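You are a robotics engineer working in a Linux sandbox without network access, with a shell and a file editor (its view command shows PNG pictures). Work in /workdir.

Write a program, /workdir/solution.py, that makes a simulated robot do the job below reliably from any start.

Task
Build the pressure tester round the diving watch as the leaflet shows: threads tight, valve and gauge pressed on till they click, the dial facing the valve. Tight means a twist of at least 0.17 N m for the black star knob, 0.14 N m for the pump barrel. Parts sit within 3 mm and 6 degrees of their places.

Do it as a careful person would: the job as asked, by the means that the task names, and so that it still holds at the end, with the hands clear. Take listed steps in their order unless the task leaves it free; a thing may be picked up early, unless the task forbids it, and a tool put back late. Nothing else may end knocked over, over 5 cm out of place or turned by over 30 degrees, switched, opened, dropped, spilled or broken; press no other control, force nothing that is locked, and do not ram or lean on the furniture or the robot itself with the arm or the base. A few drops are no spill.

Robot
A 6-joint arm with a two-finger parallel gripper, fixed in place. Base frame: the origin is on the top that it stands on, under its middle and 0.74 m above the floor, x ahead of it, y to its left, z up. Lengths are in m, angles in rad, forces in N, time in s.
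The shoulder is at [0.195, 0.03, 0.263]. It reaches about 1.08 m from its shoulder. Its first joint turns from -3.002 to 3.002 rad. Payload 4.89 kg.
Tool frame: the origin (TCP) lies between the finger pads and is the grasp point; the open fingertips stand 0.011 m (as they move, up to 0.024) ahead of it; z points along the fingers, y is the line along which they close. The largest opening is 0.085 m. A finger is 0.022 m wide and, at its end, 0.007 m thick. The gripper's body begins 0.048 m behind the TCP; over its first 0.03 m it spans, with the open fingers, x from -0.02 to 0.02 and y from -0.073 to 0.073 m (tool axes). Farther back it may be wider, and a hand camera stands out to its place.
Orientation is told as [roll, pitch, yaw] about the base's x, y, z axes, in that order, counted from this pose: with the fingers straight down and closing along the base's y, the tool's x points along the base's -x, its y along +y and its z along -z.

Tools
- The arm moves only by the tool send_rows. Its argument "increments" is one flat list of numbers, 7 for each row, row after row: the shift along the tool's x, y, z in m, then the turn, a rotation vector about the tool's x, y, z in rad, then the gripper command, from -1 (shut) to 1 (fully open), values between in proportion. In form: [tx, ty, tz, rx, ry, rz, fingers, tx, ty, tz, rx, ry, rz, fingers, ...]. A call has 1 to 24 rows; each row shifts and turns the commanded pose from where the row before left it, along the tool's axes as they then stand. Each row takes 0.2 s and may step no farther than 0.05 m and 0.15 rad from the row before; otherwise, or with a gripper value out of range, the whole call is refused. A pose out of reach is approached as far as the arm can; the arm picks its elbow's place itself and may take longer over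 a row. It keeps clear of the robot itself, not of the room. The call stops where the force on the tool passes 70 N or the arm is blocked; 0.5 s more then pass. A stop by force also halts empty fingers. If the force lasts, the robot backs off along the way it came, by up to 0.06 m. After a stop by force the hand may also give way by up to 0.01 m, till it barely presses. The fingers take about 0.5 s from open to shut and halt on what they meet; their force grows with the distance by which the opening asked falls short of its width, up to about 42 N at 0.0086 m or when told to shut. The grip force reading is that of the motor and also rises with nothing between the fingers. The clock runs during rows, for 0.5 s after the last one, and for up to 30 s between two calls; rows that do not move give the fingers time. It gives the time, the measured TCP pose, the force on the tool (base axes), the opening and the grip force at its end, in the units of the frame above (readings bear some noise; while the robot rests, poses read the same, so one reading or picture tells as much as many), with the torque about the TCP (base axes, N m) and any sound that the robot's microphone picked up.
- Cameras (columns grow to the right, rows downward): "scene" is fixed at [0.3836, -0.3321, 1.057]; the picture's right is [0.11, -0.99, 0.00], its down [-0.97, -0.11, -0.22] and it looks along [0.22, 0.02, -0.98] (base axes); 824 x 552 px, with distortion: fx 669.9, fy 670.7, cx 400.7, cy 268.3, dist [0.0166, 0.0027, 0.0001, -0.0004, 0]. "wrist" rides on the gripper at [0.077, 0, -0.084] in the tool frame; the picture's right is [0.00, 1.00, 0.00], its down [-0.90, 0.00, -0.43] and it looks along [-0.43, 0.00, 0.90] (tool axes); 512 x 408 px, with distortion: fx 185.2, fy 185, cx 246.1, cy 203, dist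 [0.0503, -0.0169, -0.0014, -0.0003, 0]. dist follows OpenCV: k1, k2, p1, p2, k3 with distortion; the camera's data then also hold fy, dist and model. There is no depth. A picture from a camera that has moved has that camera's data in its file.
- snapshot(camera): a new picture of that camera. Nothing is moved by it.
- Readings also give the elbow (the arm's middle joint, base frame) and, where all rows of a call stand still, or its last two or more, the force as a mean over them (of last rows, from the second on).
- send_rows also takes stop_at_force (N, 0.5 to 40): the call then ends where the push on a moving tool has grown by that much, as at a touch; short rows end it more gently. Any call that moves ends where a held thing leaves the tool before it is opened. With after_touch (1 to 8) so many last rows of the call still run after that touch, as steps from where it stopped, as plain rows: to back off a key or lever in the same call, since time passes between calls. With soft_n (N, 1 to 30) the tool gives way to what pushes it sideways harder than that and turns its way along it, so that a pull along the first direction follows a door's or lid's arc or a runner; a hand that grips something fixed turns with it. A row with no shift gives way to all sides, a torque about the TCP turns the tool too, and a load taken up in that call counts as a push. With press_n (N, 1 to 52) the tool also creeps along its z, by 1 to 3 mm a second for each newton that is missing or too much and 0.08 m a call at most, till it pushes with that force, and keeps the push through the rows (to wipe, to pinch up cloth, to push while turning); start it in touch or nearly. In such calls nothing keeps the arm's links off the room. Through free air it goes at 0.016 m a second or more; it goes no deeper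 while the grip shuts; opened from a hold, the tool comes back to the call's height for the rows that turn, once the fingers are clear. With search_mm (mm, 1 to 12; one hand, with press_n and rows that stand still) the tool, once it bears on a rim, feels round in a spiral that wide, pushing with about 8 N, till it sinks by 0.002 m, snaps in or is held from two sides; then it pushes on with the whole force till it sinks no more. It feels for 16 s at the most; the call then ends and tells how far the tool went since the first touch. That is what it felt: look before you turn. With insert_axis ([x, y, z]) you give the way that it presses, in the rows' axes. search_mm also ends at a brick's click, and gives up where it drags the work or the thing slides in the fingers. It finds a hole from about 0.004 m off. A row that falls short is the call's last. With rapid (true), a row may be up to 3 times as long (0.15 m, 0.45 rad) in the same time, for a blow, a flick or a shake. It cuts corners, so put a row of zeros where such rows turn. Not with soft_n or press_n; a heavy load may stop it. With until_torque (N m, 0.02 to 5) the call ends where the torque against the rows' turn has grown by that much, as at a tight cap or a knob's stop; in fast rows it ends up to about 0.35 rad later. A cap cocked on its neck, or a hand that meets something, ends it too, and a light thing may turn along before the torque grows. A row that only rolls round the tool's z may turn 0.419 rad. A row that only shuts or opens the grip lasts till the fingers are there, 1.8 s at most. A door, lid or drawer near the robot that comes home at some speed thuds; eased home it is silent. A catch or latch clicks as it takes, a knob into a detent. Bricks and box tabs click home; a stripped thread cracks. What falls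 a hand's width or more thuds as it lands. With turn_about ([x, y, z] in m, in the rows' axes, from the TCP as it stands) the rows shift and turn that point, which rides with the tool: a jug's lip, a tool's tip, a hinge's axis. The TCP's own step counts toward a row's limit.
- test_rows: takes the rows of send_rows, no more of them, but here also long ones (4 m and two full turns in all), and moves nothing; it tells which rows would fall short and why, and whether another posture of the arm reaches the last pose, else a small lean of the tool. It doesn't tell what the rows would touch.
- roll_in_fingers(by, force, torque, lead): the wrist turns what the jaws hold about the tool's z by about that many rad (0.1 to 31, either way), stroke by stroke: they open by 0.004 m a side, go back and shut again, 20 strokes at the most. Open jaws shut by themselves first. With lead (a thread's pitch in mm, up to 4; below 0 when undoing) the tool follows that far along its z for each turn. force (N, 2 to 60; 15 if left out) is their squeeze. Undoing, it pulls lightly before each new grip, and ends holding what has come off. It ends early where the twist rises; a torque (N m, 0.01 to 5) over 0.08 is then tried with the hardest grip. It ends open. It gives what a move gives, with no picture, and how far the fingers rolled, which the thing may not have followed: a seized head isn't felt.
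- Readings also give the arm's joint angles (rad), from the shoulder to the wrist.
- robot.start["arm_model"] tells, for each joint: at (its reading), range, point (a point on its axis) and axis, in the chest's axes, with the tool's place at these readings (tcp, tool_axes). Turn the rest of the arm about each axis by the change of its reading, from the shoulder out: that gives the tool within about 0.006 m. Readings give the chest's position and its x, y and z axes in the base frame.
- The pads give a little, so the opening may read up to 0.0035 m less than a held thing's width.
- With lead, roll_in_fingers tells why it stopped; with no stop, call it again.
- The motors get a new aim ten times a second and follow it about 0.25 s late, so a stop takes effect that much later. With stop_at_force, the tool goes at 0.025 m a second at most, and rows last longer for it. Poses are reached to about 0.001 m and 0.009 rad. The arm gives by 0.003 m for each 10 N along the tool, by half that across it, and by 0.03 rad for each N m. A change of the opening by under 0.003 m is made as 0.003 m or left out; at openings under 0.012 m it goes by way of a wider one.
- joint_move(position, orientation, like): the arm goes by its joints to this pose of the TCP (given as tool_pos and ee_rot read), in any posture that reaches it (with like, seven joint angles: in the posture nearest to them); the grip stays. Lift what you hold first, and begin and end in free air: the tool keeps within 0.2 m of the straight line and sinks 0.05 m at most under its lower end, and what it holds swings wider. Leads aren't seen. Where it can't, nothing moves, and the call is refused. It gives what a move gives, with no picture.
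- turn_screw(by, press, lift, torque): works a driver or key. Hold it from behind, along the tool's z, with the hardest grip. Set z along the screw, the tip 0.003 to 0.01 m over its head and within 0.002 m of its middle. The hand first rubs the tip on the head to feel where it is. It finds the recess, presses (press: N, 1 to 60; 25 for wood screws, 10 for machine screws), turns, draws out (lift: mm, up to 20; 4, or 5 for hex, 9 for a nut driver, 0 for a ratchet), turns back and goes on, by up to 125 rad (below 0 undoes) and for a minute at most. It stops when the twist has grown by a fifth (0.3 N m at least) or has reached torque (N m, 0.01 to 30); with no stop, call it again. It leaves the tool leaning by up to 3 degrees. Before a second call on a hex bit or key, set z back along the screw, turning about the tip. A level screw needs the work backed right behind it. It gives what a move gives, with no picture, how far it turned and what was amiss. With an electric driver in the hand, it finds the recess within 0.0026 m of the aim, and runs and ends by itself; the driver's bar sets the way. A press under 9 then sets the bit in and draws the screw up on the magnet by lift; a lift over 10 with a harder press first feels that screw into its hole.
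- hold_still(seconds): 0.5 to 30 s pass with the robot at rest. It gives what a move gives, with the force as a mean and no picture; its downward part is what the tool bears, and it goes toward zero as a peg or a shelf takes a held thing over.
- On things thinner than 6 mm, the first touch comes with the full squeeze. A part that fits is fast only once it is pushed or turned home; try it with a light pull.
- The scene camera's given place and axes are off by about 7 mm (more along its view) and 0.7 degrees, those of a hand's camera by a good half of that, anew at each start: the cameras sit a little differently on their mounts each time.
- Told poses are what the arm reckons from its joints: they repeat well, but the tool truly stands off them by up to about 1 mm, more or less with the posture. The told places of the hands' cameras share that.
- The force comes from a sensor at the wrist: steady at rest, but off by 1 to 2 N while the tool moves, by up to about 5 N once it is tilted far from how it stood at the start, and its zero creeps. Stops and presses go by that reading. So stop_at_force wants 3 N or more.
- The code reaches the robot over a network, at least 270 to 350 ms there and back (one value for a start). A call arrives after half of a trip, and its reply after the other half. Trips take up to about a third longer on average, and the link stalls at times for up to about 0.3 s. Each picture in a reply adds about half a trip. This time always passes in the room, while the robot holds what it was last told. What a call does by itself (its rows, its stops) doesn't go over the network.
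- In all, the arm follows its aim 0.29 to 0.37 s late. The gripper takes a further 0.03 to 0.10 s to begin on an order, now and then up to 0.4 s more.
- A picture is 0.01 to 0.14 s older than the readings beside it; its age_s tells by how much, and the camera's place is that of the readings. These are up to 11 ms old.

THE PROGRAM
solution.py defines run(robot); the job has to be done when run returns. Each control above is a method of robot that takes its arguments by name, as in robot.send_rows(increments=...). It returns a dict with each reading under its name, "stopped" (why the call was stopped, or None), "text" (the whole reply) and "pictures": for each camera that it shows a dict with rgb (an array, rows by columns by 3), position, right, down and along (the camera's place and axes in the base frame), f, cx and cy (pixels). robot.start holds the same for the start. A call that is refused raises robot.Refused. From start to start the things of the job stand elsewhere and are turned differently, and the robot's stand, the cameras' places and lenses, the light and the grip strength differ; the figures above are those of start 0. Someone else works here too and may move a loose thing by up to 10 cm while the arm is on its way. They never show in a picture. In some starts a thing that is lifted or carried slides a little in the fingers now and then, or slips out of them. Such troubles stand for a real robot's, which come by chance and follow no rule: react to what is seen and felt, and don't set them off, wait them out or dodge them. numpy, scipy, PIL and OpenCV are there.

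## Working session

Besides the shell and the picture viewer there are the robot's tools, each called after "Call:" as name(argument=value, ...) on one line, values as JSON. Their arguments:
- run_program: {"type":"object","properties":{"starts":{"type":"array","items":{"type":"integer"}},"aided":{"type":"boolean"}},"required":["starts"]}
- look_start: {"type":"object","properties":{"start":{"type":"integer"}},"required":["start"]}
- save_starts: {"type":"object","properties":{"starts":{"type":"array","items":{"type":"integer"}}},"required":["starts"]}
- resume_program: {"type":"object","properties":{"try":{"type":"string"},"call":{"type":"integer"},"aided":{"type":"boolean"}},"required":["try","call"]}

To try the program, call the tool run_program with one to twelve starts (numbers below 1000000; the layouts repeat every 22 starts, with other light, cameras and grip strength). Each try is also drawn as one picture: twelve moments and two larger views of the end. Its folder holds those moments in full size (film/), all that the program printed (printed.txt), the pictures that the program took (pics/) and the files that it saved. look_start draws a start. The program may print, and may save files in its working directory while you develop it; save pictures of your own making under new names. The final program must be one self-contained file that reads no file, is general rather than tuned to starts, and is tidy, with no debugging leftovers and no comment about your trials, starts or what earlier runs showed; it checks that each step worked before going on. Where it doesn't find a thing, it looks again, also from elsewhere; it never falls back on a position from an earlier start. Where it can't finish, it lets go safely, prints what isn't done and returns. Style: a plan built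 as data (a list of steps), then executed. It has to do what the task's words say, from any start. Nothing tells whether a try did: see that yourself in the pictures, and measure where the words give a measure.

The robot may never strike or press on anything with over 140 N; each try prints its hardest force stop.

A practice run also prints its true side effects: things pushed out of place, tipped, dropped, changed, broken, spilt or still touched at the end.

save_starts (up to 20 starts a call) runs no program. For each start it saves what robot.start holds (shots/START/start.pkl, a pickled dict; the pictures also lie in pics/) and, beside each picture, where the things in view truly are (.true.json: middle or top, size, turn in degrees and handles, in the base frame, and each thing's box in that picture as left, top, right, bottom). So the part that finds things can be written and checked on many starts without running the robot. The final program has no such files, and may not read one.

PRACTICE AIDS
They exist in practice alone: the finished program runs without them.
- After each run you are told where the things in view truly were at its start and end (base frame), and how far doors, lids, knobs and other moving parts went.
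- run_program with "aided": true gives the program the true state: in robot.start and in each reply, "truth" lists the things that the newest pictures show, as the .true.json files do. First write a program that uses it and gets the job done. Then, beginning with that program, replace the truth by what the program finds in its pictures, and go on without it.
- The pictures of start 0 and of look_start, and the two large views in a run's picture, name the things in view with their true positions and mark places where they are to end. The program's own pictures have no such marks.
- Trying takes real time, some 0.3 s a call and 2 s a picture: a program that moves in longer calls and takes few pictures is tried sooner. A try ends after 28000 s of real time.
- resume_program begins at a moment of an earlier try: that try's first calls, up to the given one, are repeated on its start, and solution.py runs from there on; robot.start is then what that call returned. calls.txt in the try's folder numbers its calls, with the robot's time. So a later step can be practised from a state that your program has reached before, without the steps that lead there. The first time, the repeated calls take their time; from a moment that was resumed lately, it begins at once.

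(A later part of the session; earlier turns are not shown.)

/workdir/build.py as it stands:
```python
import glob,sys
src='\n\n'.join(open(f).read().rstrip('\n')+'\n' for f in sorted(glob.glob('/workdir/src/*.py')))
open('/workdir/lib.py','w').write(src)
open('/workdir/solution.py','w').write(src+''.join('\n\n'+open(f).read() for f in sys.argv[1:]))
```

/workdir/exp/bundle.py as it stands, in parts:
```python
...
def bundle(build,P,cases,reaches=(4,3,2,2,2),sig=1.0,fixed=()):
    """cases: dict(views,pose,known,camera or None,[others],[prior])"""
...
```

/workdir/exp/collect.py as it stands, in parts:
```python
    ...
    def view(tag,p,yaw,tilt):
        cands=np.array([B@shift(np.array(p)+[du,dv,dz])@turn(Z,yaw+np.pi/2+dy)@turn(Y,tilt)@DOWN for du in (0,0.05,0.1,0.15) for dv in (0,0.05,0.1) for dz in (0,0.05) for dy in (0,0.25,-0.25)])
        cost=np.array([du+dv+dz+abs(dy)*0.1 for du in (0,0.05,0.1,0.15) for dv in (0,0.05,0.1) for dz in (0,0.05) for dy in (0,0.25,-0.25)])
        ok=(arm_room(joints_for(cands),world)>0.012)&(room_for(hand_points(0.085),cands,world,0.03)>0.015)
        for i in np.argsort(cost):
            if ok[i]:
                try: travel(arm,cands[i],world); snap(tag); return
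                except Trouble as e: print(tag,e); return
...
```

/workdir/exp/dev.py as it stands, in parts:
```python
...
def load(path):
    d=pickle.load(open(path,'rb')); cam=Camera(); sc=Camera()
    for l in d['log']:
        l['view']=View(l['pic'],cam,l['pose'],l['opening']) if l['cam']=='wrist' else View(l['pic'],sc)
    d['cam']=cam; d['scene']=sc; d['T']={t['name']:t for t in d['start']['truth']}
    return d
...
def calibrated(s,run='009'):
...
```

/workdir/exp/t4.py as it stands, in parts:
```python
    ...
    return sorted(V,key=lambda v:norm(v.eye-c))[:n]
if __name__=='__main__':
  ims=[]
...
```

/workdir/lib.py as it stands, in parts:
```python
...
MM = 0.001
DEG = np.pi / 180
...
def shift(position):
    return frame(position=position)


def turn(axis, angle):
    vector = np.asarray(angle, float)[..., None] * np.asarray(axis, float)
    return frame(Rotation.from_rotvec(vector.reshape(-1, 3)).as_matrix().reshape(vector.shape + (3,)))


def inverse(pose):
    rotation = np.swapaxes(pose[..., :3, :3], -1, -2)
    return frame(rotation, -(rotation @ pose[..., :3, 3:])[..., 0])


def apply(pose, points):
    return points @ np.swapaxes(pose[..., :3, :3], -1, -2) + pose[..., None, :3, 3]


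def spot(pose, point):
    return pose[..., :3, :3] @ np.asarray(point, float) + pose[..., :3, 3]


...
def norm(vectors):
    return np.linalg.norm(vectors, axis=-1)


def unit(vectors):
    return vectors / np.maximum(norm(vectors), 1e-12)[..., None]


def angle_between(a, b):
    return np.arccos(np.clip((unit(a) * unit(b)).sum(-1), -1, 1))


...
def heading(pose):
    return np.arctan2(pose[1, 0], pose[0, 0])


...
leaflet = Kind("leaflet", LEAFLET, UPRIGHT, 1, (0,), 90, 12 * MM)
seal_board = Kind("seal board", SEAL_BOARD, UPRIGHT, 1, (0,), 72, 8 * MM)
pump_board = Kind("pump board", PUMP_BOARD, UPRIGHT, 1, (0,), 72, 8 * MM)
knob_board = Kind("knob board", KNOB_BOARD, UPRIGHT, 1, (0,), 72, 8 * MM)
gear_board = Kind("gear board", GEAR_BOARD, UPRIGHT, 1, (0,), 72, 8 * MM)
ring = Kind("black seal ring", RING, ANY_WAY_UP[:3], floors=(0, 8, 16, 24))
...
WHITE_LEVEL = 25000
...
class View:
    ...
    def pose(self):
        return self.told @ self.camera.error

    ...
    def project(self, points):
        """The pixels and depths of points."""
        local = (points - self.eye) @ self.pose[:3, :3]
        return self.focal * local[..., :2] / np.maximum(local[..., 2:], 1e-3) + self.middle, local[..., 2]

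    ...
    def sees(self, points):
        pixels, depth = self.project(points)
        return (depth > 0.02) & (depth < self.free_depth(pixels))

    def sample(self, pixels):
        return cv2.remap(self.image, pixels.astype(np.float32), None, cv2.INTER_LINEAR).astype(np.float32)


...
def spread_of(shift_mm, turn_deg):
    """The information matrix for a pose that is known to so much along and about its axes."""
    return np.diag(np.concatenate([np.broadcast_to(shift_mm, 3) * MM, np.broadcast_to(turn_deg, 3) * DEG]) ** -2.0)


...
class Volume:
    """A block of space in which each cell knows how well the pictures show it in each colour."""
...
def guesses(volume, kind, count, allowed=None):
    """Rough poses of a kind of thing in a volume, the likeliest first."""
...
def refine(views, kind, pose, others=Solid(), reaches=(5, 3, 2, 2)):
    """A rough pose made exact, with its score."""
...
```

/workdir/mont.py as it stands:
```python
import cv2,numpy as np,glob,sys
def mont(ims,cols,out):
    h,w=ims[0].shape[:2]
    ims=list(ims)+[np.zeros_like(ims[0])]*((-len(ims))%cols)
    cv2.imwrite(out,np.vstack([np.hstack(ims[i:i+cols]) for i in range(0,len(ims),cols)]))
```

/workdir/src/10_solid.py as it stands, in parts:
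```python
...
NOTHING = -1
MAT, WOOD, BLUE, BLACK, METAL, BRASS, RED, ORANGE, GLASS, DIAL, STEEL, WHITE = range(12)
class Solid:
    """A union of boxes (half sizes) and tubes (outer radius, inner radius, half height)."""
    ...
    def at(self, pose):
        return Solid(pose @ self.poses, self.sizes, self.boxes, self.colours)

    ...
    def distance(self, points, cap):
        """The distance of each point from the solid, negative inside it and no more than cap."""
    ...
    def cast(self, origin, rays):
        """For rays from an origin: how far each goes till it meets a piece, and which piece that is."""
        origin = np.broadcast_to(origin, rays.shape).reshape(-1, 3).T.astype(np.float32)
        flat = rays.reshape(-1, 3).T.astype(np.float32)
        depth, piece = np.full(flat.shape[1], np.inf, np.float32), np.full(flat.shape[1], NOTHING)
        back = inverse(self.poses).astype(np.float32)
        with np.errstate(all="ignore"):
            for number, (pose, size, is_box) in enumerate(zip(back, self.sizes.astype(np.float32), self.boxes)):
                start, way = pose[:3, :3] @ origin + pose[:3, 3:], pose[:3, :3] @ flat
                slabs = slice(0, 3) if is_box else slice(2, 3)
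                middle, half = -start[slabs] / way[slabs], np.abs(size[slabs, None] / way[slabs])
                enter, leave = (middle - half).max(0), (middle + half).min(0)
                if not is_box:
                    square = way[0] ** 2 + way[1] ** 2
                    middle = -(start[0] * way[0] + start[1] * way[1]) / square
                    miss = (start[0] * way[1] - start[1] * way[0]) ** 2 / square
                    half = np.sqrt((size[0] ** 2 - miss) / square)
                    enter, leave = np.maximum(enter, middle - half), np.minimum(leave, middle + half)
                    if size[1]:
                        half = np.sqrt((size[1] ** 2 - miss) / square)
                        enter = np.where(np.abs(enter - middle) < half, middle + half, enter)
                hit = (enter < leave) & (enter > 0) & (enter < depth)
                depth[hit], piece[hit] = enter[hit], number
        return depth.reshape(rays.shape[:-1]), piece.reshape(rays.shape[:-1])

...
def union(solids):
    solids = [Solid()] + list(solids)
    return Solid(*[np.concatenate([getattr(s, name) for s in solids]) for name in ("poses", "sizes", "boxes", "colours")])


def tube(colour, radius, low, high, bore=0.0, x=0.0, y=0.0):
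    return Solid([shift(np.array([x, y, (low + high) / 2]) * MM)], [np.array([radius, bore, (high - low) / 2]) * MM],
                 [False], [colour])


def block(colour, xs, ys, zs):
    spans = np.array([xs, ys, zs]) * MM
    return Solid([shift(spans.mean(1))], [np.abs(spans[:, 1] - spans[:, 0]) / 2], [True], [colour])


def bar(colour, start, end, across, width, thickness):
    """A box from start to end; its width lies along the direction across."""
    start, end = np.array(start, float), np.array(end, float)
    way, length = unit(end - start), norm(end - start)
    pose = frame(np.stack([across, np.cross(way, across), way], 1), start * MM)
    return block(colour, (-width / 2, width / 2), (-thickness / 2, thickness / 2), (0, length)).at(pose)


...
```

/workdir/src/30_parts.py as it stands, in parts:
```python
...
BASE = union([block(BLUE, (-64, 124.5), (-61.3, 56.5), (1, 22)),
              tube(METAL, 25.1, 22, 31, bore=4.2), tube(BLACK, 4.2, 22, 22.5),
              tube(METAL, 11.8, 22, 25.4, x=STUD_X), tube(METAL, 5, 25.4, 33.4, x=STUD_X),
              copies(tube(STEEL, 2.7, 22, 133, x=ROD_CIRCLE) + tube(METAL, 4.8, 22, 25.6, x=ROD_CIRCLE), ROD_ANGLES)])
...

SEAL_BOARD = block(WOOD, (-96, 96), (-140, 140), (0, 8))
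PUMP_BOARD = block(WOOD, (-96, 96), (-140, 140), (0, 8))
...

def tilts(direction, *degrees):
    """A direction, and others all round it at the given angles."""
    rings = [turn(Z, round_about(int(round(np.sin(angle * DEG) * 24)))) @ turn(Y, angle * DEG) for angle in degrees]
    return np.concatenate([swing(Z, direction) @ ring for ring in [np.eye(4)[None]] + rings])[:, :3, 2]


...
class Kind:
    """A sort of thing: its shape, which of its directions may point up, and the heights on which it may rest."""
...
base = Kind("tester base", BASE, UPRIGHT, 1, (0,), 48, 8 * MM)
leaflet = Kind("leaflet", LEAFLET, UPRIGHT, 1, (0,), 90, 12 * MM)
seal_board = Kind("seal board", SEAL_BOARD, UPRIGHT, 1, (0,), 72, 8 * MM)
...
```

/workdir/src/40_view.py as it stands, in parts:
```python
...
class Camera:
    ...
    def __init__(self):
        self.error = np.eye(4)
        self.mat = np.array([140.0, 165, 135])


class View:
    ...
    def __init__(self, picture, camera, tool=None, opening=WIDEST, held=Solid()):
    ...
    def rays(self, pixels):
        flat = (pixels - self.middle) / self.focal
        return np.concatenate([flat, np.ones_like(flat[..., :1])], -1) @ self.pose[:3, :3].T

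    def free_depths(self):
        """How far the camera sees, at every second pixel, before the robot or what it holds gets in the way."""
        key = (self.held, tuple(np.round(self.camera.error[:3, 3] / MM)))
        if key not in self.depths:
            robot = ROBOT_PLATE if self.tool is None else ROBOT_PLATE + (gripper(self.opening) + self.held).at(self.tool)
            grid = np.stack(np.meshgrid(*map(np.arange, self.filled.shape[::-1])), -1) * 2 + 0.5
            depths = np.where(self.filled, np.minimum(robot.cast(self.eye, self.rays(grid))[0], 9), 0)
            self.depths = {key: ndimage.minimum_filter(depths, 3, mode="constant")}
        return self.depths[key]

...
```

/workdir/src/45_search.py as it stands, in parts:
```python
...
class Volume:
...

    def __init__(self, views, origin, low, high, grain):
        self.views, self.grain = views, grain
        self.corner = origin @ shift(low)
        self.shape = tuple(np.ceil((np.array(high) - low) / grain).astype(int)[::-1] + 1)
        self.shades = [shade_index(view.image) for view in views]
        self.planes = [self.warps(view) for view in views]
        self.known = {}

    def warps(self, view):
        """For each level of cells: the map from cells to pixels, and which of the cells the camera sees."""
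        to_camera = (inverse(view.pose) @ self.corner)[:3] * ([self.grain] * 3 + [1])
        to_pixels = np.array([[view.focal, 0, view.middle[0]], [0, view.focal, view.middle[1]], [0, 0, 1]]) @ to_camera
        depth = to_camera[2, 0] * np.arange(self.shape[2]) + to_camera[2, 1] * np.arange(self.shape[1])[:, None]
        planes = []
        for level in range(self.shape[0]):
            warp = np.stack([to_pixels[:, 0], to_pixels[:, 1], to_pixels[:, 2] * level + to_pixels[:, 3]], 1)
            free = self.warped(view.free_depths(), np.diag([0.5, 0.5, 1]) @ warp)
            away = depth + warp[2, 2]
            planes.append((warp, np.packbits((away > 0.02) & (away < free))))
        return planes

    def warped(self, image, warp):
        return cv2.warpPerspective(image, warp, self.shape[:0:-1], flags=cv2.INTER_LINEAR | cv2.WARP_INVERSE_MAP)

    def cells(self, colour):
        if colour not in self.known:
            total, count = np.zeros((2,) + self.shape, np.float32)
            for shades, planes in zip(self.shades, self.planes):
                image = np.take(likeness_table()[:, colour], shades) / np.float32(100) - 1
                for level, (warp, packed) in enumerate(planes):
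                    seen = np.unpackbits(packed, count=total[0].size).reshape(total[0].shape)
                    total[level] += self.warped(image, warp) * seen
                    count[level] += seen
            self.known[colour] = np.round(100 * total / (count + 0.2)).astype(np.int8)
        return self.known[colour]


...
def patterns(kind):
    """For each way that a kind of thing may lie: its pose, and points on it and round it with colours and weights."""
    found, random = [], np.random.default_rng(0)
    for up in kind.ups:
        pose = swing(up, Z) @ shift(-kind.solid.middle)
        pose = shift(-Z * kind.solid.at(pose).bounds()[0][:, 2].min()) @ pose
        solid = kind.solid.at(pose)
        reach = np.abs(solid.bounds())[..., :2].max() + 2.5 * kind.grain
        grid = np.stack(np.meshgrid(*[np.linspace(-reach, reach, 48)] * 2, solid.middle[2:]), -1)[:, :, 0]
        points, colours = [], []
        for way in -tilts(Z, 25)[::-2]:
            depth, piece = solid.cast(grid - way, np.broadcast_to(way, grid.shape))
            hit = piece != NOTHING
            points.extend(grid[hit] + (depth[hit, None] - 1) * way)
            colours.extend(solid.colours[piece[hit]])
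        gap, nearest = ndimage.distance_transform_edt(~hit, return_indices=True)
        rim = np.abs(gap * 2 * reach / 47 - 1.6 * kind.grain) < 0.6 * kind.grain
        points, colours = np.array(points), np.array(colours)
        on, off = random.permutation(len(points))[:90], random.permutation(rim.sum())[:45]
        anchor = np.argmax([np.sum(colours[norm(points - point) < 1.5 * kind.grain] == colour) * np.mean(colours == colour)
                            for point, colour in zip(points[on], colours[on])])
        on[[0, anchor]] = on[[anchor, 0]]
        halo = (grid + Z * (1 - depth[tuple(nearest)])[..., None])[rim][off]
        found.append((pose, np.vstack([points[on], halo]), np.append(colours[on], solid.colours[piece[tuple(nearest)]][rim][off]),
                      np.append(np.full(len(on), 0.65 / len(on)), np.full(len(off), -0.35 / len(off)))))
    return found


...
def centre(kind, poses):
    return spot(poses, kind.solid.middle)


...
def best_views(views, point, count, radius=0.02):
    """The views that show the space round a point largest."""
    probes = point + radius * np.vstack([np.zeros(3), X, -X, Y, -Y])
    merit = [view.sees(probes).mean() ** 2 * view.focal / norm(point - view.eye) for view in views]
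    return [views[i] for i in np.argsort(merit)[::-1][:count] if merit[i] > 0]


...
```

```bash
cd /workdir && python3 - <<'EOF'
s=open('/workdir/src/10_solid.py').read()
s=s.replace("pose[:3, :3] @ origin + pose[:3, 3:], pose[:3, :3] @ flat\n","pose[:3, :3] @ origin + pose[:3, 3:], pose[:3, :3] @ flat + np.float32(2e-6)\n")
open('/workdir/src/10_solid.py','w').write(s)
EOF
python3 build.py; cat > exp/t10.py <<'EOF'
from bundle import *
C=[];R={}
for s in range(11):
    d=calibrated(s); t=time.time(); V=d['V']; B=d['B']
    vol=Volume(V[:4],shift(B[:3,3]),(-0.7,-0.7,0.006),(0.7,0.7,0.27),0.012)
    G=guesses(vol,leaflet,3,lambda P:(abs(spot(inverse(P),B[:3,3])[:,1]+0.29)<0.09)&(abs(spot(inverse(P),B[:3,3])[:,0])<0.13))
    o=f'{s} {time.time()-t:.1f}'; best=[]
    for q,p in G:
        sc,p2=refine(V,leaflet,p,reaches=(12,8,5,3,2)); r=inverse(B)@p2; o+=f' | {q:.2f} {sc:.2f} {r[:2,3]/MM} {heading(r)/DEG:.1f}'; best.append((sc,p2))
    L=max(best,key=lambda x:x[0])[1]; print(o); C.append(dict(views=V,pose=L,known=spread_of((15,15,.3),(.05,.05,3))))
    N=L@shift([0,-0.2475,0]); vol=Volume(V,N,(-0.56,-0.3,0.008),(0.66,0.33,0.008),0.008); o='   '; R[s]=dict(leaflet=L)
    for k,(x,y) in ((seal_board,(-224,68)),(pump_board,(224,68)),(knob_board,(0,133)),(gear_board,(465,68))):
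        def ok(P):
            r=inverse(N)@P; return (norm(r[:,:2,3]-np.array([x,y])*MM)<0.13)&(r[:,0,0]>0.7)
        G=guesses(vol,k,3,ok); best=[refine(V,k,p,reaches=(8,5,3,2)) for q,p in G]
        if not best: o+=' | none'; continue
        sc,p2=max(best,key=lambda x:x[0]); r=inverse(N)@p2; o+=f' | {G[0][0]:.2f} {sc:.2f} {(r[:2,3]/MM).round()} {heading(r)/DEG:.1f}'; R[s][k.name]=p2
    print(o,round(time.time()-t,1))
pickle.dump(R,open('exp/fixed.pkl','wb'))
bundle(lambda w,y,z,z0:bar(WHITE,(0,0,z0),(0,y,z),X,w,3),dict(w=420,y=124,z=265,z0=2),C,(8,6,4,3,2,2),sig=10)
EOF
python3 exp/t10.py
```

```text
0 0.4 | 0.23 0.78 [   4.56 -257.59] -179.9 | 0.21 0.76 [ 101.02 -257.43] -180.0 | 0.17 0.74 [-101.33 -257.65] -179.9
    | 0.38 0.34 [-210.  -61.] 4.7 | 0.48 0.41 [290. -45.] 5.4 | none | none 3.4
1 0.4 | 0.22 0.71 [  80.14 -343.55] 179.8 | 0.20 0.64 [  7.57 257.53] 0.1 | 0.19 0.73 [ -18.6 -343.3] 179.9
    | 0.12 0.20 [-243.  -54.] 0.3 | 0.32 0.35 [207. -62.] 0.1 | none | none 3.1
2 0.3 | 0.22 0.80 [ -25.38 -264.03] -180.0 | 0.22 0.80 [  89.95 -264.01] -180.0 | 0.15 0.62 [  1.51 335.67] -0.0
    | 0.19 0.29 [-252.  -57.] -6.1 | 0.23 0.25 [242. -52.] -4.9 | none | none 2.7
3 0.3 | 0.21 0.40 [-44.06 244.78] 0.0 | 0.19 0.34 [-131.98  244.92] -0.1 | 0.19 0.46 [ 18.89 244.83] 0.1
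    | 0.83 0.71 [-251.   65.] 0.0 | 0.88 0.73 [198.  65.] 0.1 | 0.64 0.63 [-27. 131.] 0.1 | 0.65 0.72 [436.  65.] -0.1 5.0
4 0.2 | 0.22 0.44 [-115.77  252.1 ] 0.3 | 0.20 0.66 [  4.51 252.36] 0.3 | 0.15 0.50 [ -15.61 -345.28] -180.0
    | 0.77 0.68 [-264.   19.] 12.2 | 0.62 0.66 [211.  77.] -1.4 | 0.70 0.61 [-30. 133.] 0.6 | 0.65 0.65 [457.  60.] -0.5 4.2
5 0.4 | 0.22 0.67 [-15.22 248.64] 1.0 | 0.20 0.53 [-51.02 248.05] 1.0 | 0.19 0.66 [  77.7  -345.39] 179.8
    | 0.83 0.77 [-256.   85.] -3.4 | 0.66 0.72 [252.  67.] -0.3 | 0.77 0.79 [ 14. 131.] -1.0 | 0.71 0.74 [477.  59.] -1.1 4.8
6 0.4 | 0.24 0.75 [  65.14 -249.25] -179.9 | 0.22 0.73 [  14.37 -249.32] -179.9 | 0.19 0.68 [ -58.05 -249.36] -180.0
    | 0.39 0.39 [-171.  -56.] 0.1 | 0.61 0.45 [284. -44.] 6.9 | none | none 3.0
7 0.3 | 0.20 0.66 [  1.01 251.34] -0.0 | 0.17 0.44 [-98.02 251.75] -0.1 | 0.16 0.61 [ -13.4  -343.74] 179.7
    | 0.81 0.72 [-274.   23.] 12.7 | 0.77 0.68 [224.  65.] -0.1 | 0.66 0.77 [ -7. 119.] -2.2 | 0.63 0.71 [464.  65.] -0.3 4.6
8 0.3 | 0.19 0.71 [  83.17 -282.93] 179.9 | 0.19 0.74 [   0.93 -282.81] 179.9 | 0.19 0.62 [-25.93 289.05] 1.8
    | 0.56 0.47 [-209.  -61.] -1.8 | 0.42 0.30 [298. -52.] -20.1 | none | none 2.7
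9 0.4 | 0.21 0.30 [  3.9  245.93] -5.2 | 0.19 0.50 [-82.59 245.76] 1.2 | 0.14 0.17 [129.6  232.87] -21.8
    | 0.87 0.77 [-147.   70.] -1.2 | 0.67 0.67 [317.  71.] -4.1 | 0.77 0.77 [ 78. 130.] -1.2 | 0.54 0.79 [541.  55.] -1.3 4.0
10 0.3 | 0.20 0.68 [  1.29 250.85] 0.1 | 0.20 0.68 [  19.56 -345.68] 179.8 | 0.15 0.69 [ -19.76 -345.46] 179.8
    | 0.26 0.33 [-244.  -56.] 0.3 | 0.32 0.35 [205. -62.] -0.0 | none | none 3.2
w=420.78(0.26) y=142.91(1.43) z=258.06(0.93) z0=2.75(0.16) rms 0.238
```

```bash
cd /workdir && cat > exp/t11.py <<'EOF'
from dev import *
R=pickle.load(open('exp/fixed.pkl','rb'))
def mosaic(V,F,ur,vr,s=2,n=5,g=20):
    u,v=np.meshgrid(np.arange(ur[0],ur[1],1/s),np.arange(vr[1],vr[0],-1/s)); P=apply(F,np.stack([u,v,0*u],-1).reshape(-1,3)*MM).reshape(u.shape+(3,))
    acc=0;W=1e-9
    for w in V:
        px,dep=w.project(P); k=w.sees(P)*(0.2/norm(P-w.eye))**6; acc=acc+w.sample(px)*k[...,None]; W=W+k
    im=np.clip((acc/W[...,None])[...,::-1]*165/WHITE_LEVEL,0,255).astype(np.uint8).copy()
    for a in range(int(np.ceil(ur[0]/g))*g,ur[1],g): im[::5,int((a-ur[0])*s)]=255; cv2.putText(im,str(a),(int((a-ur[0])*s)-10,10),0,0.3,(0,0,255),1)
    for a in range(int(np.ceil(vr[0]/g))*g+g,vr[1],g): im[int((vr[1]-a)*s),::5]=255; cv2.putText(im,str(a),(0,int((vr[1]-a)*s)),0,0.3,(0,0,255),1)
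    return im
if __name__=='__main__':
  rows=[]
  for s in (5,7):
    d=calibrated(s); r=R[s]
    rows.append(np.hstack([mosaic(d['V'],r['seal board']@shift(Z*0.016),(-110,110),(-150,150),1.6),mosaic(d['V'],r['pump board']@shift(Z*0.014),(-110,110),(-150,150),1.6),mosaic(d['V'],r['gear board']@shift(Z*0.02),(-100,100),(-150,150),1.6),mosaic(d['V'],r['leaflet']@turn(X,61*DEG),(-100,230),(-20,280),1.6)]))
  cv2.imwrite('v/a.png',np.vstack(rows))
EOF
rm -f v/a.png; python3 exp/t11.py
```

```text
(no output)
```

View /workdir/v/a.png

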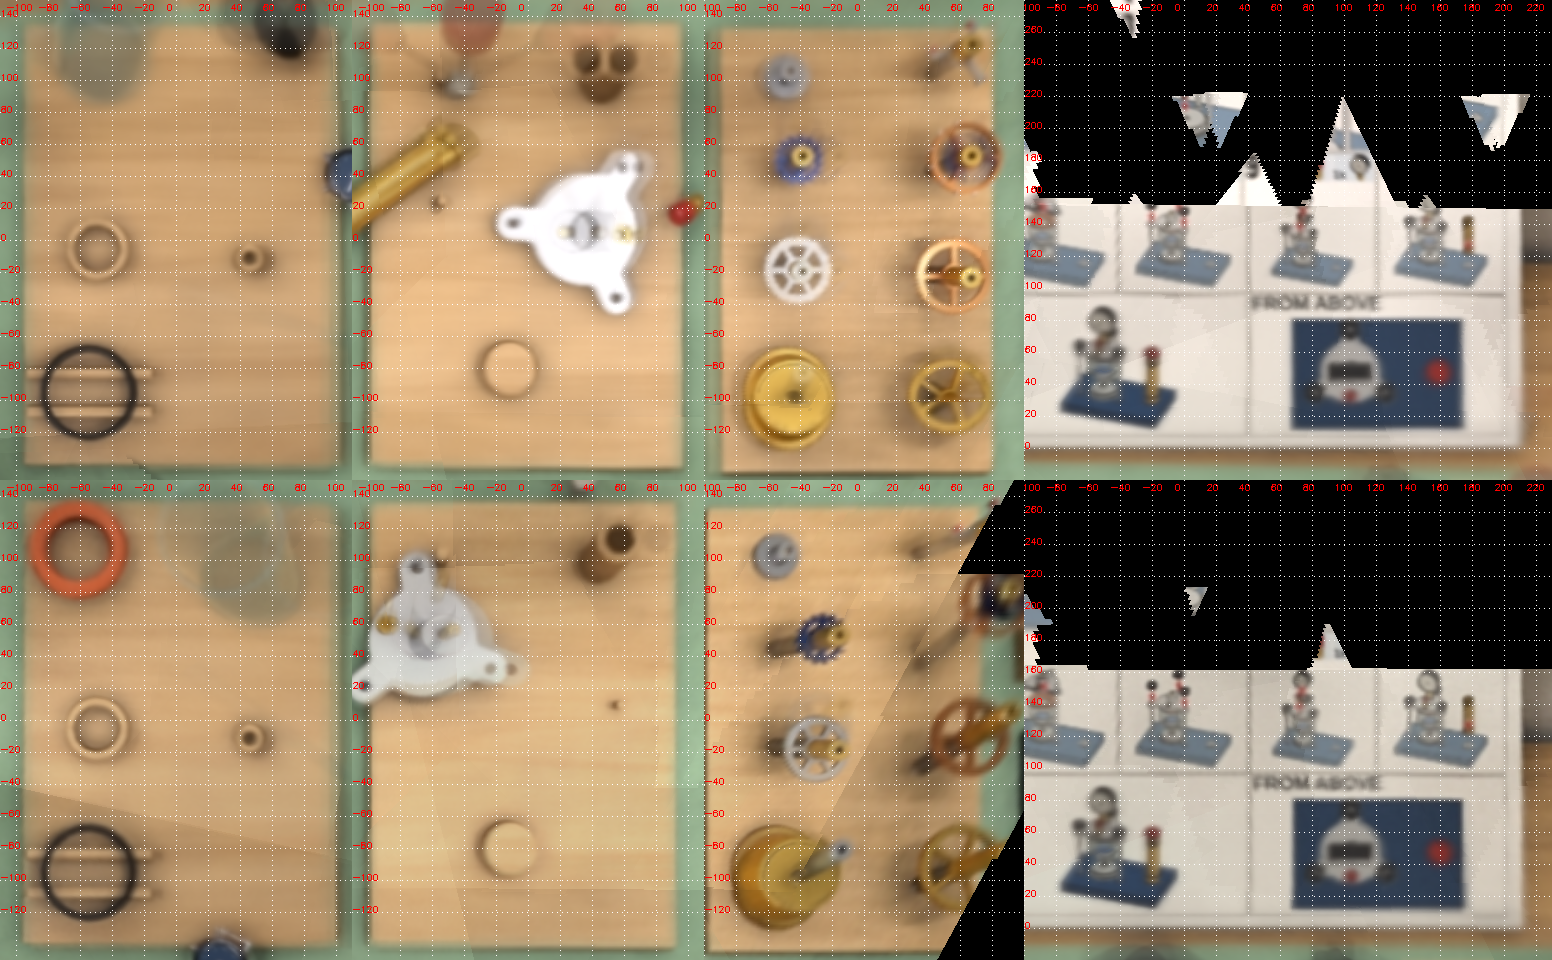

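```bash
cd /workdir && python3 - <<'EOF'
s=open('/workdir/src/30_parts.py').read()
a=s.index("SEAL_BOARD = "); b=s.index("def tilts")
s=s[:a]+'''SEAL_BOARD = union([block(WOOD, (-99.5, 99.5), (-138, 138), (0, 8)), tube(WOOD, 19, 8, 16, bore=15, x=-54, y=-5),
                    tube(WOOD, 9, 8, 19, bore=4.5, x=42, y=-11)]
                   + [block(WOOD, (-99, -19), (y - 3, y + 3), (8, 16)) for y in (-83, -107)])
PUMP_BOARD = union([block(WOOD, (-97, 97), (-139, 139), (0, 8)), tube(WOOD, 17, 8, 16, x=-12, y=-80),
                    tube(WOOD, 11.5, 8, 44, bore=8, x=46, y=93)]
                   + [tube(WOOD, 3, 8, 18, x=x, y=y) for x, y in ((-57, 24), (-57, 103), (54, 9))])
KNOB_BOARD = block(WOOD, (-90, 90), (-30, 30), (0, 8))
GEAR_BOARD = block(WOOD, (-87, 87), (-138, 138), (0, 8))
GEARS = union([block(BRASS, (18, 84), (-130, 130), (8, 62))]
              + [tube(BRASS, radius, 8, 45, x=-47, y=y) + tube(BRASS, 8, 45, 62, x=-47, y=y)
                 for y, radius in ((-98, 32), (-18, 23), (48, 18), (102, 17))])
LEAFLET = (block(WHITE, (-210, 210), (2, 297), (-3, 0)) + block(BLUE, (67, 174), (12, 80), (0, 0.4))).at(turn(X, 61 * DEG))


'''+s[b:]
open('/workdir/src/30_parts.py','w').write(s)
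s=open('/workdir/src/45_search.py').read()
s=s.replace('''        found.append((pose, np.vstack([points[on], halo]), np.append(colours[on], solid.colours[piece[tuple(nearest)]][rim][off]),
                      np.append(np.full(len(on), 0.65 / len(on)), np.full(len(off), -0.35 / len(off)))))''','''        weights = np.bincount(colours[on])[colours[on]] ** -0.35
        found.append((pose, np.vstack([points[on], halo]), np.append(colours[on], solid.colours[piece[tuple(nearest)]][rim][off]),
                      np.append(0.65 * weights / weights.sum(), np.full(len(off), -0.35 / len(off)))))''')
s=s.replace("def __init__(self, views, origin, low, high, grain):","def __init__(self, views, origin, low, high, grain, masked=Solid()):")
s=s.replace("[self.warps(view) for view in views]","[self.warps(view, masked) for view in views]")
s=s.replace("def warps(self, view):","def warps(self, view, masked):")
s=s.replace('''        planes = []
        for level''','''        hidden = masked.cast(view.eye, view.rays(view.grid()))[1] != NOTHING
        depths, planes = np.where(ndimage.binary_dilation(hidden), 0, view.free_depths()), []
        for level''')
s=s.replace("self.warped(view.free_depths(), np","self.warped(depths, np")
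open('/workdir/src/45_search.py','w').write(s)
s=open('/workdir/src/40_view.py').read()
s=s.replace('''            grid = np.stack(np.meshgrid(*map(np.arange, self.filled.shape[::-1])), -1) * 2 + 0.5
''','').replace("robot.cast(self.eye, self.rays(grid))","robot.cast(self.eye, self.rays(self.grid()))")
s=s.replace('''    def free_depths(self):
        """How far the camera sees, at every second pixel, before''','''    def grid(self):
        """Every second pixel."""
        return np.stack(np.meshgrid(*map(np.arange, self.filled.shape[::-1])), -1) * 2 + 0.5

    def free_depths(self):
        """How far the camera sees, at the grid's pixels, before''')
open('/workdir/src/40_view.py','w').write(s)
s=open('/workdir/exp/t10.py').read()
s=s[:s.index("bundle(lambda")].replace("C=[];R={}","C=[];R={};CB={}").replace("R[s][k.name]=p2","R[s][k.name]=p2; CB.setdefault(k.name,[]).append(dict(views=V,pose=p2,known=spread_of((15,15,.3),(.05,.05,3))))")
s+='''
bundle(lambda w,a,z0,x0,x1,y0,y1:(block(WHITE,(-w,w),(z0,297),(-3,0))+block(BLUE,(x0,x1),(y0,y1),(0,0.4))).at(turn(X,a*DEG)),dict(w=210,a=61,z0=2,x0=67,x1=174,y0=12,y1=80),C,(4,3,2,2),sig=10)
bundle(lambda w,h,t,r,x,y,z,b,r2,x2,y2,z2,x0,x1,ya,yb,hw,zr:union([block(WOOD,(-w,w),(-h,h),(0,t)),tube(WOOD,r,t,z,bore=b,x=x,y=y),tube(WOOD,r2,t,z2,bore=4.5,x=x2,y=y2)]+[block(WOOD,(x0,x1),(y-hw,y+hw),(t,zr)) for y in (ya,yb)]),dict(w=99.5,h=138,t=8,r=19,x=-54,y=-5,z=16,b=15,r2=9,x2=42,y2=-11,z2=19,x0=-99,x1=-19,ya=-83,yb=-107,hw=3,zr=16),CB['seal board'],(3,3,2,2,2),sig=3)
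bundle(lambda w,h,t,r,x,y,z,r2,x2,y2,z2,b,xa,ya,xb,yb,xc,yc,rp,zp:union([block(WOOD,(-w,w),(-h,h),(0,t)),tube(WOOD,r,t,z,x=x,y=y),tube(WOOD,r2,t,z2,bore=b,x=x2,y=y2)]+[tube(WOOD,rp,t,zp,x=x,y=y) for x,y in ((xa,ya),(xb,yb),(xc,yc))]),dict(w=97,h=139,t=8,r=17,x=-12,y=-80,z=16,r2=11.5,x2=46,y2=93,z2=44,b=8,xa=-57,ya=24,xb=-57,yb=103,xc=54,yc=9,rp=3,zp=18),CB['pump board'],(3,3,2,2,2),sig=3)
for n,w,h in (('knob board',90,30),('gear board',87,138)): bundle(lambda w,h,t:block(WOOD,(-w,w),(-h,h),(0,t)),dict(w=w,h=h,t=8),CB[n],(3,3,2,2,2),sig=3)
'''
open('/workdir/exp/t10.py','w').write(s)
EOF
python3 build.py; python3 exp/t10.py
```

```text
Traceback (most recent call last):
  File "/workdir/exp/t10.py", line 10, in <module>
    L=max(best,key=lambda x:x[0])[1]; print(o); C.append(dict(views=V,pose=L,known=spread_of((15,15,.3),(.05,.05,3))))
      ~~~^^^^^^^^^^^^^^^^^^^^^^^^
ValueError: max() iterable argument is empty
```

```bash
cd /workdir && python3 - <<'EOF'
s=open('/workdir/src/30_parts.py').read()
s=s.replace('''LEAFLET = (block(WHITE, (-210, 210), (2, 297), (-3, 0)) + block(BLUE, (67, 174), (12, 80), (0, 0.4))).at(turn(X, 61 * DEG))''','''LEAFLET = block(WHITE, (-210, 210), (0, 300), (-4, 0)).at(turn(X, 61 * DEG))
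LEAFLET_FOOT = (block(WHITE, (-210, 210), (2, 96), (-1, 0)) + block(BLUE, (67, 174), (12, 80), (0, 0.4))).at(turn(X, 61 * DEG))''')
s=s.replace('Kind("leaflet", LEAFLET,','Kind("leaflet", LEAFLET_FOOT,')
open('/workdir/src/30_parts.py','w').write(s)
EOF
sed -i 's/(z0,297),(-3,0)/(z0,96),(-1,0)/; s/(0.7,0.7,0.27)/(0.7,0.7,0.1)/' exp/t10.py; python3 build.py; python3 exp/t10.py
```

```text
0 0.3 | 0.26 0.71 [ -92.92 -255.48] -179.9 | 0.21 0.64 [ -18.65 -255.45] -179.9 | 0.16 0.72 [-152.75 -255.53] -179.9
    | none | 0.46 0.30 [131. -13.] 5.4 | 0.25 0.11 [66. 17.] -30.9 | none 2.7
1 0.3 | 0.28 0.60 [  7.64 254.62] 0.3 | 0.20 0.56 [ -17.38 -341.8 ] 179.8 | 0.20 0.37 [ 69.82 256.11] 0.5
    | 0.81 0.61 [-238.   63.] -0.4 | 0.64 0.57 [217.  61.] -0.0 | 0.41 0.61 [ -9. 127.] -0.3 | 0.64 0.67 [452.  60.] -0.3 4.6
2 0.3 | 0.27 0.71 [ -49.44 -261.82] -180.0 | 0.22 0.72 [-107.53 -261.82] -180.0 | 0.15 0.06 [-175.32 -225.24] 166.6
    | none | 0.34 0.20 [162. -39.] -5.0 | 0.05 -0.04 [ 91. 218.] 2.6 | none 2.1
3 0.2 | 0.29 0.47 [ -8.37 241.64] 0.3 | 0.27 0.15 [ -7.18 269.86] 8.6 | 0.22 0.32 [ 42.05 242.92] 0.4
    | 0.80 0.58 [-221.   69.] -0.4 | 0.87 0.69 [224.  67.] -0.1 | 0.59 0.63 [ -1. 134.] -0.2 | 0.62 0.73 [460.  66.] -0.2 4.8
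4 0.2 | 0.25 0.53 [  4.85 249.75] 0.6 | 0.22 0.34 [ 60.05 251.21] 0.7 | 0.14 0.10 [-72.7  295.21] 29.6
    | 0.66 0.52 [-265.   22.] 10.8 | 0.72 0.62 [210.  78.] -1.5 | 0.70 0.61 [-31. 135.] 0.2 | 0.63 0.71 [453.  61.] -0.6 4.6
5 0.3 | 0.34 0.60 [-15.43 245.53] 1.1 | 0.19 0.62 [ -66.25 -344.  ] -179.9 | 0.17 0.17 [-15.77 288.32] 13.7
    | 0.18 0.21 [-303.  -37.] -3.9 | 0.35 0.34 [209. -50.] -2.7 | none | none 2.8
6 0.2 | 0.25 0.54 [ -55.05 -247.27] -180.0 | 0.18 0.49 [  -0.71 -247.22] -179.9 | 0.17 0.56 [-133.2  -247.28] -180.0
    | none | 0.38 0.14 [147. -29.] -45.7 | 0.45 0.39 [75. 20.] 8.1 | none 2.3
7 0.2 | 0.36 0.60 [  1.03 247.88] 0.1 | 0.24 0.16 [ -8.83 332.25] 24.0 | 0.19 0.39 [ 56.49 249.29] 0.1
    | 0.68 0.60 [-277.   25.] 12.5 | 0.70 0.63 [224.  68.] -0.1 | 0.64 0.76 [ -8. 122.] -2.3 | 0.62 0.75 [461.  67.] -0.2 4.5
8 0.2 | 0.27 0.60 [-26.09 285.83] 1.9 | 0.15 0.54 [ -97.35 -281.17] 180.0 | 0.13 0.53 [ -34.99 -281.18] 179.9
    | 0.61 0.58 [-257.   57.] -26.7 | 0.77 0.66 [232.  31.] -3.8 | 0.71 0.74 [ 24. 156.] 8.4 | 0.66 0.72 [481.  76.] -1.9 4.3
9 0.2 | 0.25 0.34 [  8.86 250.16] -0.7 | 0.20 0.38 [ 60.87 246.76] 1.5 | 0.15 0.15 [ 37.19 301.75] 1.5
    | 0.83 0.61 [-295.   72.] -1.7 | 0.73 0.63 [173.  72.] -4.4 | 0.77 0.77 [-66. 133.] -1.4 | 0.40 0.76 [397.  58.] -1.5 4.0
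10 0.2 | 0.35 0.63 [  0.98 247.6 ] 0.1 | 0.23 0.41 [ 54.77 248.86] 0.3 | 0.18 0.19 [  2.36 287.87] 12.6
    | 0.75 0.61 [-228.   68.] -0.2 | 0.74 0.69 [225.  68.] 0.0 | 0.76 0.73 [ 12. 120.] 1.9 | 0.67 0.76 [462.  68.] -0.2 5.0
w=210.39(0.09) a=60.13(0.14) z0=2.85(0.07) x0=66.66(0.11) x1=173.90(0.13) y0=14.08(0.08) y1=81.91(0.08) rms 0.272
w=96.54(0.05) h=139.52(0.04) t=7.23(0.09) r=17.67(0.14) x=-53.57(0.18) y=-5.49(0.13) z=13.82(0.24) b=14.91(0.14) r2=7.84(0.18) x2=41.36(0.25) y2=-11.30(0.19) z2=18.00(0.36) x0=-94.77(0.45) x1=-19.49(0.51) ya=-82.75(0.09) yb=-107.08(0.09) hw=2.81(0.06) zr=15.12(0.21) rms 0.412
w=95.64(0.04) h=139.48(0.05) t=7.93(0.09) r=16.66(0.10) x=-12.24(0.18) y=-80.03(0.14) z=17.10(0.28) r2=10.47(0.18) x2=46.62(0.27) y2=96.71(0.29) z2=43.61(0.32) b=8.97(0.34) xa=-54.66(0.23) ya=24.80(0.24) xb=-55.66(0.31) yb=102.72(0.36) xc=57.91(0.33) yc=9.98(0.25) rp=3.22(0.12) zp=15.92(0.30) rms 0.384
w=89.57(0.04) h=29.46(0.02) t=7.99(0.08) rms 0.334
w=88.23(0.09) h=138.54(0.09) t=6.70(0.12) rms 0.227
```

```bash
cd /workdir && python3 - <<'EOF'
s=open('/workdir/src/30_parts.py').read()
a=s.index("SEAL_BOARD = "); b=s.index("def tilts")
s=s[:a]+'''SEAL_BOARD = union([block(WOOD, (-96, 96), (-139.7, 139.7), (0, 8)), tube(WOOD, 18, 8, 15, bore=15, x=-53.5, y=-5.5),
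                    tube(WOOD, 8.2, 8, 19, bore=4.5, x=41.5, y=-11.3)]
                   + [block(WOOD, (-96, -18), (y - 3, y + 3), (8, 16)) for y in (-82.8, -107)])
PUMP_BOARD = union([block(WOOD, (-96, 96), (-139.7, 139.7), (0, 8)), tube(WOOD, 17, 8, 17.5, x=-12.2, y=-80),
                    tube(WOOD, 11, 8, 44, bore=8.5, x=46.5, y=96.5)]
                   + [tube(WOOD, 3.2, 8, 17, x=x, y=y) for x, y in ((-55, 25), (-55.5, 103), (58, 10))])
KNOB_BOARD = block(WOOD, (-90, 90), (-29.7, 29.7), (0, 8))
GEAR_BOARD = block(WOOD, (-88, 88), (-139, 139), (0, 8))
GEARS = union([block(BRASS, (18, 84), (-130, 130), (8, 62))]
              + [tube(BRASS, radius, 8, 45, x=-47, y=y) + tube(BRASS, 8, 45, 62, x=-47, y=y)
                 for y, radius in ((-98, 32), (-18, 23), (48, 18), (102, 17))])
LEAFLET = block(WHITE, (-211, 211), (0, 303), (-4, 0)).at(turn(X, 60 * DEG))
LEAFLET_FOOT = (block(WHITE, (-210, 210), (3, 96), (-1, 0)) + block(BLUE, (67, 174), (14, 82), (0, 0.4))).at(turn(X, 60 * DEG))


'''+s[b:]
open('/workdir/src/30_parts.py','w').write(s)
s=open('/workdir/src/45_search.py').read()
s=s.replace('''    def cells(self, colour):''','''    def places(self, colour):
        """The middles of the lowest level's cells that have a colour."""
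        return apply(self.corner, np.argwhere(self.cells(colour)[:1] > 30)[:, ::-1] * self.grain)

    def cells(self, colour):''')
open('/workdir/src/45_search.py','w').write(s)
s=open('/workdir/exp/t10.py').read()
s=s[:s.index("bundle(lambda")]
s=s.replace("    G=guesses(vol,leaflet,3,lambda P:","    w=vol.places(WOOD)-B[:3,3]; back=unit(w[norm(w)<0.3].mean(0)); print((B[:3,:3].T@back).round(2),end=' ')\n    G=guesses(vol,leaflet,3,lambda P:(P[:,:3,1]@back>0.2)&")
open('/workdir/exp/t10.py','w').write(s)
EOF
python3 build.py; python3 exp/t10.py | cut -c1-150
cat > exp/t9.py <<'EOF'
from dev import *
KINDS={k.name:k for k in (ring,stand,watch,cylinder,lip_seal,lid,knob,valve,gauge,barrel,plunger)}
R=pickle.load(open('exp/fixed.pkl','rb'))
for s in map(int,sys.argv[1:]):
    d=calibrated(s); t=time.time(); V=d['V']; r=R[s]; N=r['leaflet']@shift([0,-0.2475,0])
    mask=LEAFLET.at(r['leaflet'])+GEARS.at(r['gear board'])
    fixed=mask+BASE.at(d['base'])
    vol=Volume(V,N,(-0.48,-0.27,0.002),(0.42,0.36,0.11),0.004,mask); print(s,'vol',round(time.time()-t,1))
    TT={}
    for l in d['log']:
        for n in KINDS:
            x=[t for t in l['truth'] if t['name']==n]
            if len(x)>=len(TT.get(n,[])): TT[n]=x
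    for n,k in KINDS.items():
        t=time.time(); G=guesses(vol,k,12 if k is knob else 5,lambda P:fixed.distance(centre(k,P),0.01)>0.003); t1=time.time()-t; o=''
        C=np.array([x['centre'] for x in TT[n]])
        for q,p in G:
            vs=best_views(V,centre(k,p),4); sc,p2=refine(vs,k,p,fixed); e=norm(C-centre(k,p2))/MM
            o+=f' {q*100:.0f}/{sc*100:.0f}'+(f'[{e.min():.0f},{angle_between(p2[:3,2],Z)/DEG:.0f}]' if e.min()<25 else '')
        print(' ',n.split()[-1],[x['tilt'] for x in TT[n]],f'{t1:.1f}s',o)
EOF
python3 exp/t9.py 0 2 8
```

```text
[0.1  0.99 0.06] 0 0.3 | 0.09 -0.04 [169.39 312.85] -45.0 | 0.07 0.13 [155.67 348.91] 0.4 | 0.05 -0.03 [ 74.58 294.68] -32.3
    | 0.16 0.04 [-356.   78.] -43.7 | 0.70 0.56 [272.  55.] -1.1 | 0.61 0.44 [ 38. 140.] 4.2 | 0.37 0.28 [334.  59.] 2.6 3.6
[-0.17  0.98  0.07] 1 0.4 | 0.28 0.41 [ 57.8  254.47] 0.2 | 0.19 0.62 [  7.43 253.42] 0.1 | 0.16 0.14 [ 59.82 286.13] -15.1
    | 0.91 0.72 [-232.   64.] -0.1 | 0.73 0.62 [217.  63.] 0.0 | 0.43 0.61 [ -8. 128.] -0.1 | 0.70 0.67 [455.  63.] -0.2 4.8
[-0.01  1.    0.06] 2 0.3 | 0.12 -0.01 [157.9  290.77] -33.4 | 0.12 0.64 [  1.29 330.34] -0.1 | 0.09 0.01 [119.74 277.55] -30.6
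    | 0.83 0.77 [-258.   70.] -4.9 | 0.63 0.66 [236.  58.] -5.9 | 0.41 0.50 [  0. 134.] 0.0 | 0.69 0.77 [464.  69.] 0.1 4.6
[0.17 0.98 0.1 ] 3 0.3 | 0.31 0.53 [ -8.57 240.55] 0.2 | 0.27 0.32 [ 59.83 241.69] 0.3 | 0.20 0.14 [ 58.11 287.28] 13.3
    | 0.84 0.69 [-224.   69.] -0.1 | 0.87 0.74 [224.  69.] -0.0 | 0.58 0.65 [ -0. 135.] -0.1 | 0.69 0.73 [463.  69.] -0.1 4.7
[0.17 0.98 0.11] 4 0.2 | 0.30 0.37 [ 59.99 250.01] 0.4 | 0.28 0.57 [  4.65 248.55] 0.5 | 0.23 0.23 [  4.67 279.83] -10.0
    | 0.73 0.67 [-265.   23.] 12.0 | 0.69 0.67 [210.  80.] -1.5 | 0.73 0.62 [-31. 137.] 0.4 | 0.66 0.69 [456.  63.] -0.5 4.3
[0.   1.   0.08] 5 0.3 | 0.33 0.40 [ 38.73 246.34] 1.0 | 0.22 0.64 [-15.54 244.51] 1.0 | 0.17 0.26 [-158.77  243.45] 0.6
    | 0.85 0.76 [-256.   89.] -3.5 | 0.60 0.70 [253.  70.] -0.3 | 0.77 0.81 [ 15. 135.] -1.1 | 0.72 0.77 [477.  63.] -1.1 4.7
[-0.38  0.92  0.07] 6 0.3 | 0.13 0.62 [-10.78 335.69] -0.2 | 0.11 0.00 [159.85 287.05] -25.8 | 0.08 0.02 [ 87.23 293.29] -31.9
    | 0.79 0.66 [-213.    0.] 7.2 | 0.80 0.75 [247.  41.] 0.4 | 0.76 0.73 [ 29. 144.] -0.1 | 0.67 0.72 [492.  80.] 0.3 4.1
[0.07 0.99 0.13] 7 0.2 | 0.32 0.45 [ 36.45 247.76] -0.0 | 0.20 0.23 [  1.   281.76] -11.8 | 0.20 0.65 [  0.86 246.79] -0.1
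    | 0.74 0.70 [-273.   27.] 12.7 | 0.55 0.39 [224. 125.] -0.0 | 0.63 0.78 [ -7. 123.] -2.2 | 0.68 0.74 [463.  70.] -0.1 4.5
[0.58 0.81 0.08] 8 0.2 | 0.18 0.39 [ 28.45 287.38] 1.8 | 0.16 0.64 [-26.19 284.75] 1.8 | 0.12 0.22 [170.11 293.33] 2.1
    | 0.66 0.69 [-254.   56.] -26.6 | 0.74 0.71 [232.  33.] -3.7 | 0.71 0.75 [ 25. 157.] 8.6 | 0.64 0.73 [483.  78.] -1.8 4.0
[-0.22  0.97  0.08] 9 0.3 | 0.32 0.39 [ 77.5  245.78] 1.4 | 0.31 0.28 [  8.44 261.87] -4.9 | 0.23 0.18 [ 70.38 296.42] 2.4
    | 0.87 0.75 [-308.   74.] -1.4 | 0.71 0.66 [156.  73.] -4.3 | 0.77 0.79 [-82. 134.] -1.3 | 0.40 0.76 [382.  60.] -1.4 3.7
[-0.03  1.    0.08] 10 0.2 | 0.34 0.66 [  0.88 246.61] 0.0 | 0.22 0.37 [ 78.15 248.06] 0.2 | 0.20 0.66 [  0.87 246.61] 0.0
    | 0.83 0.74 [-224.   69.] -0.1 | 0.81 0.74 [224.  69.] 0.1 | 0.79 0.75 [ 13. 120.] 2.0 | 0.70 0.77 [464.  70.] -0.1 4.7
0 vol 0.4
  ring [0] 0.3s  41/26 39/27 37/21 35/27 34/16
  stand [0] 0.8s  77/59[1,0] 68/36 68/38 66/39 65/30
  watch [29] 8.3s  60/33 59/34 59/36 58/31 58/34
  cylinder [12] 0.2s  19/-2 18/0 16/5 15/-0 15/3
  seal [0] 0.2s  77/67[5,177] 75/82[1,0] 39/57[2,175] 38/44[6,161] 38/49[5,165]
  lid [9] 4.8s  71/56[20,14] 66/64[1,9] 64/60[20,9] 56/59[20,9] 55/29[19,11]
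  knob [0, 0, 0] 1.1s  73/67[1,5] 72/67[1,9] 69/55[1,4] 67/67[1,9] 66/33 66/67[1,6] 65/66[1,5] 65/64[1,7] 64/45[3,25] 63/33 61/36 60/36
  valve [87] 0.7s  54/61[1,89] 49/30 47/23 47/29 46/19
  gauge [90] 4.7s  69/65[1,91] 62/47[17,90] 61/65[1,90] 61/49[9,92] 58/49[18,90]
  barrel [90] 0.8s  64/72[1,91] 59/30[6,90] 57/54[12,90] 56/73[1,90] 53/77[1,90]
  plunger [0] 0.2s  44/17 43/13 41/15 40/13 39/11
2 vol 0.4
  ring [0] 0.3s  38/21 37/18 37/20 35/20 35/20
  stand [0] 0.8s  76/67[2,1] 67/67[2,1] 63/45 63/32 62/42
  watch [9] 3.7s  64/40 62/36 61/38 61/38 60/40
  cylinder [8] 0.2s  31/31[10,4] 26/22[8,6] 24/21[5,63] 23/13[4,73] 21/8[16,90]
  seal [0] 0.1s  75/70[5,179] 74/83[0,0] 53/70[5,179] 49/83[0,0] 40/68[4,176]
  lid [13] 0.7s  75/71[2,13] 70/67[19,13] 69/67[20,13] 55/24[9,8] 52/43[25,10]
  knob [59, 0, 44] 0.9s  66/34 65/45[5,28] 64/36 62/32 62/56[2,17] 62/56[3,20] 60/39 59/53[2,43] 58/33 57/38 57/30 56/26
  valve [87] 0.3s  52/47[20,90] 48/54[3,93] 48/31 46/32 46/23
  gauge [90] 1.0s  69/54[2,90] 60/54[2,90] 57/36[20,89] 56/37[8,90] 56/35[15,107]
  barrel [90] 0.1s  64/69[2,92] 60/72[1,89] 53/50[2,90] 52/56[13,91] 52/72[1,89]
  plunger [0] 0.1s  36/42[2,2] 35/41[1,2] 26/17 24/10 19/23
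8 vol 0.4
  ring [0] 0.3s  39/15 37/19 36/22 36/30 36/28
  stand [0] 0.7s  74/64[1,1] 55/64[1,0] 52/54[4,12] 50/18 50/51[5,12]
  watch [18] 3.3s  61/36 58/36 55/36 55/35 54/37
  cylinder [0] 0.2s  44/18[8,71] 43/27[2,69] 42/20[10,72] 40/50[0,1] 40/12[14,71]
  seal [0] 0.2s  75/84[1,0] 71/71[4,178] 67/83[1,0] 57/67[3,175] 44/68[4,175]
  lid [9] 0.8s  63/59[20,9] 61/55[20,9] 60/66[2,9] 55/42[6,16] 48/34[13,12]
  knob [48, 90, 0] 0.8s  72/63[1,2] 67/64[2,4] 65/63[1,5] 63/63[2,4] 59/60[2,12] 58/54[3,40] 58/64[2,44] 55/36[3,56] 55/33[5,81] 54/54[0,34] 53/62[1,6] 52/64[1,46]
  valve [87] 0.2s  64/77[1,88] 60/77[1,86] 51/33 47/24 46/22
  gauge [0] 1.1s  46/24 44/23 44/18 44/28 43/27
  barrel [88] 0.1s  68/83[1,88] 68/78[1,94] 62/78[1,94] 57/83[1,88] 52/60[10,87]
  plunger [0] 0.1s  44/51[3,0] 31/5 30/8 22/32[7,1] 20/14
```

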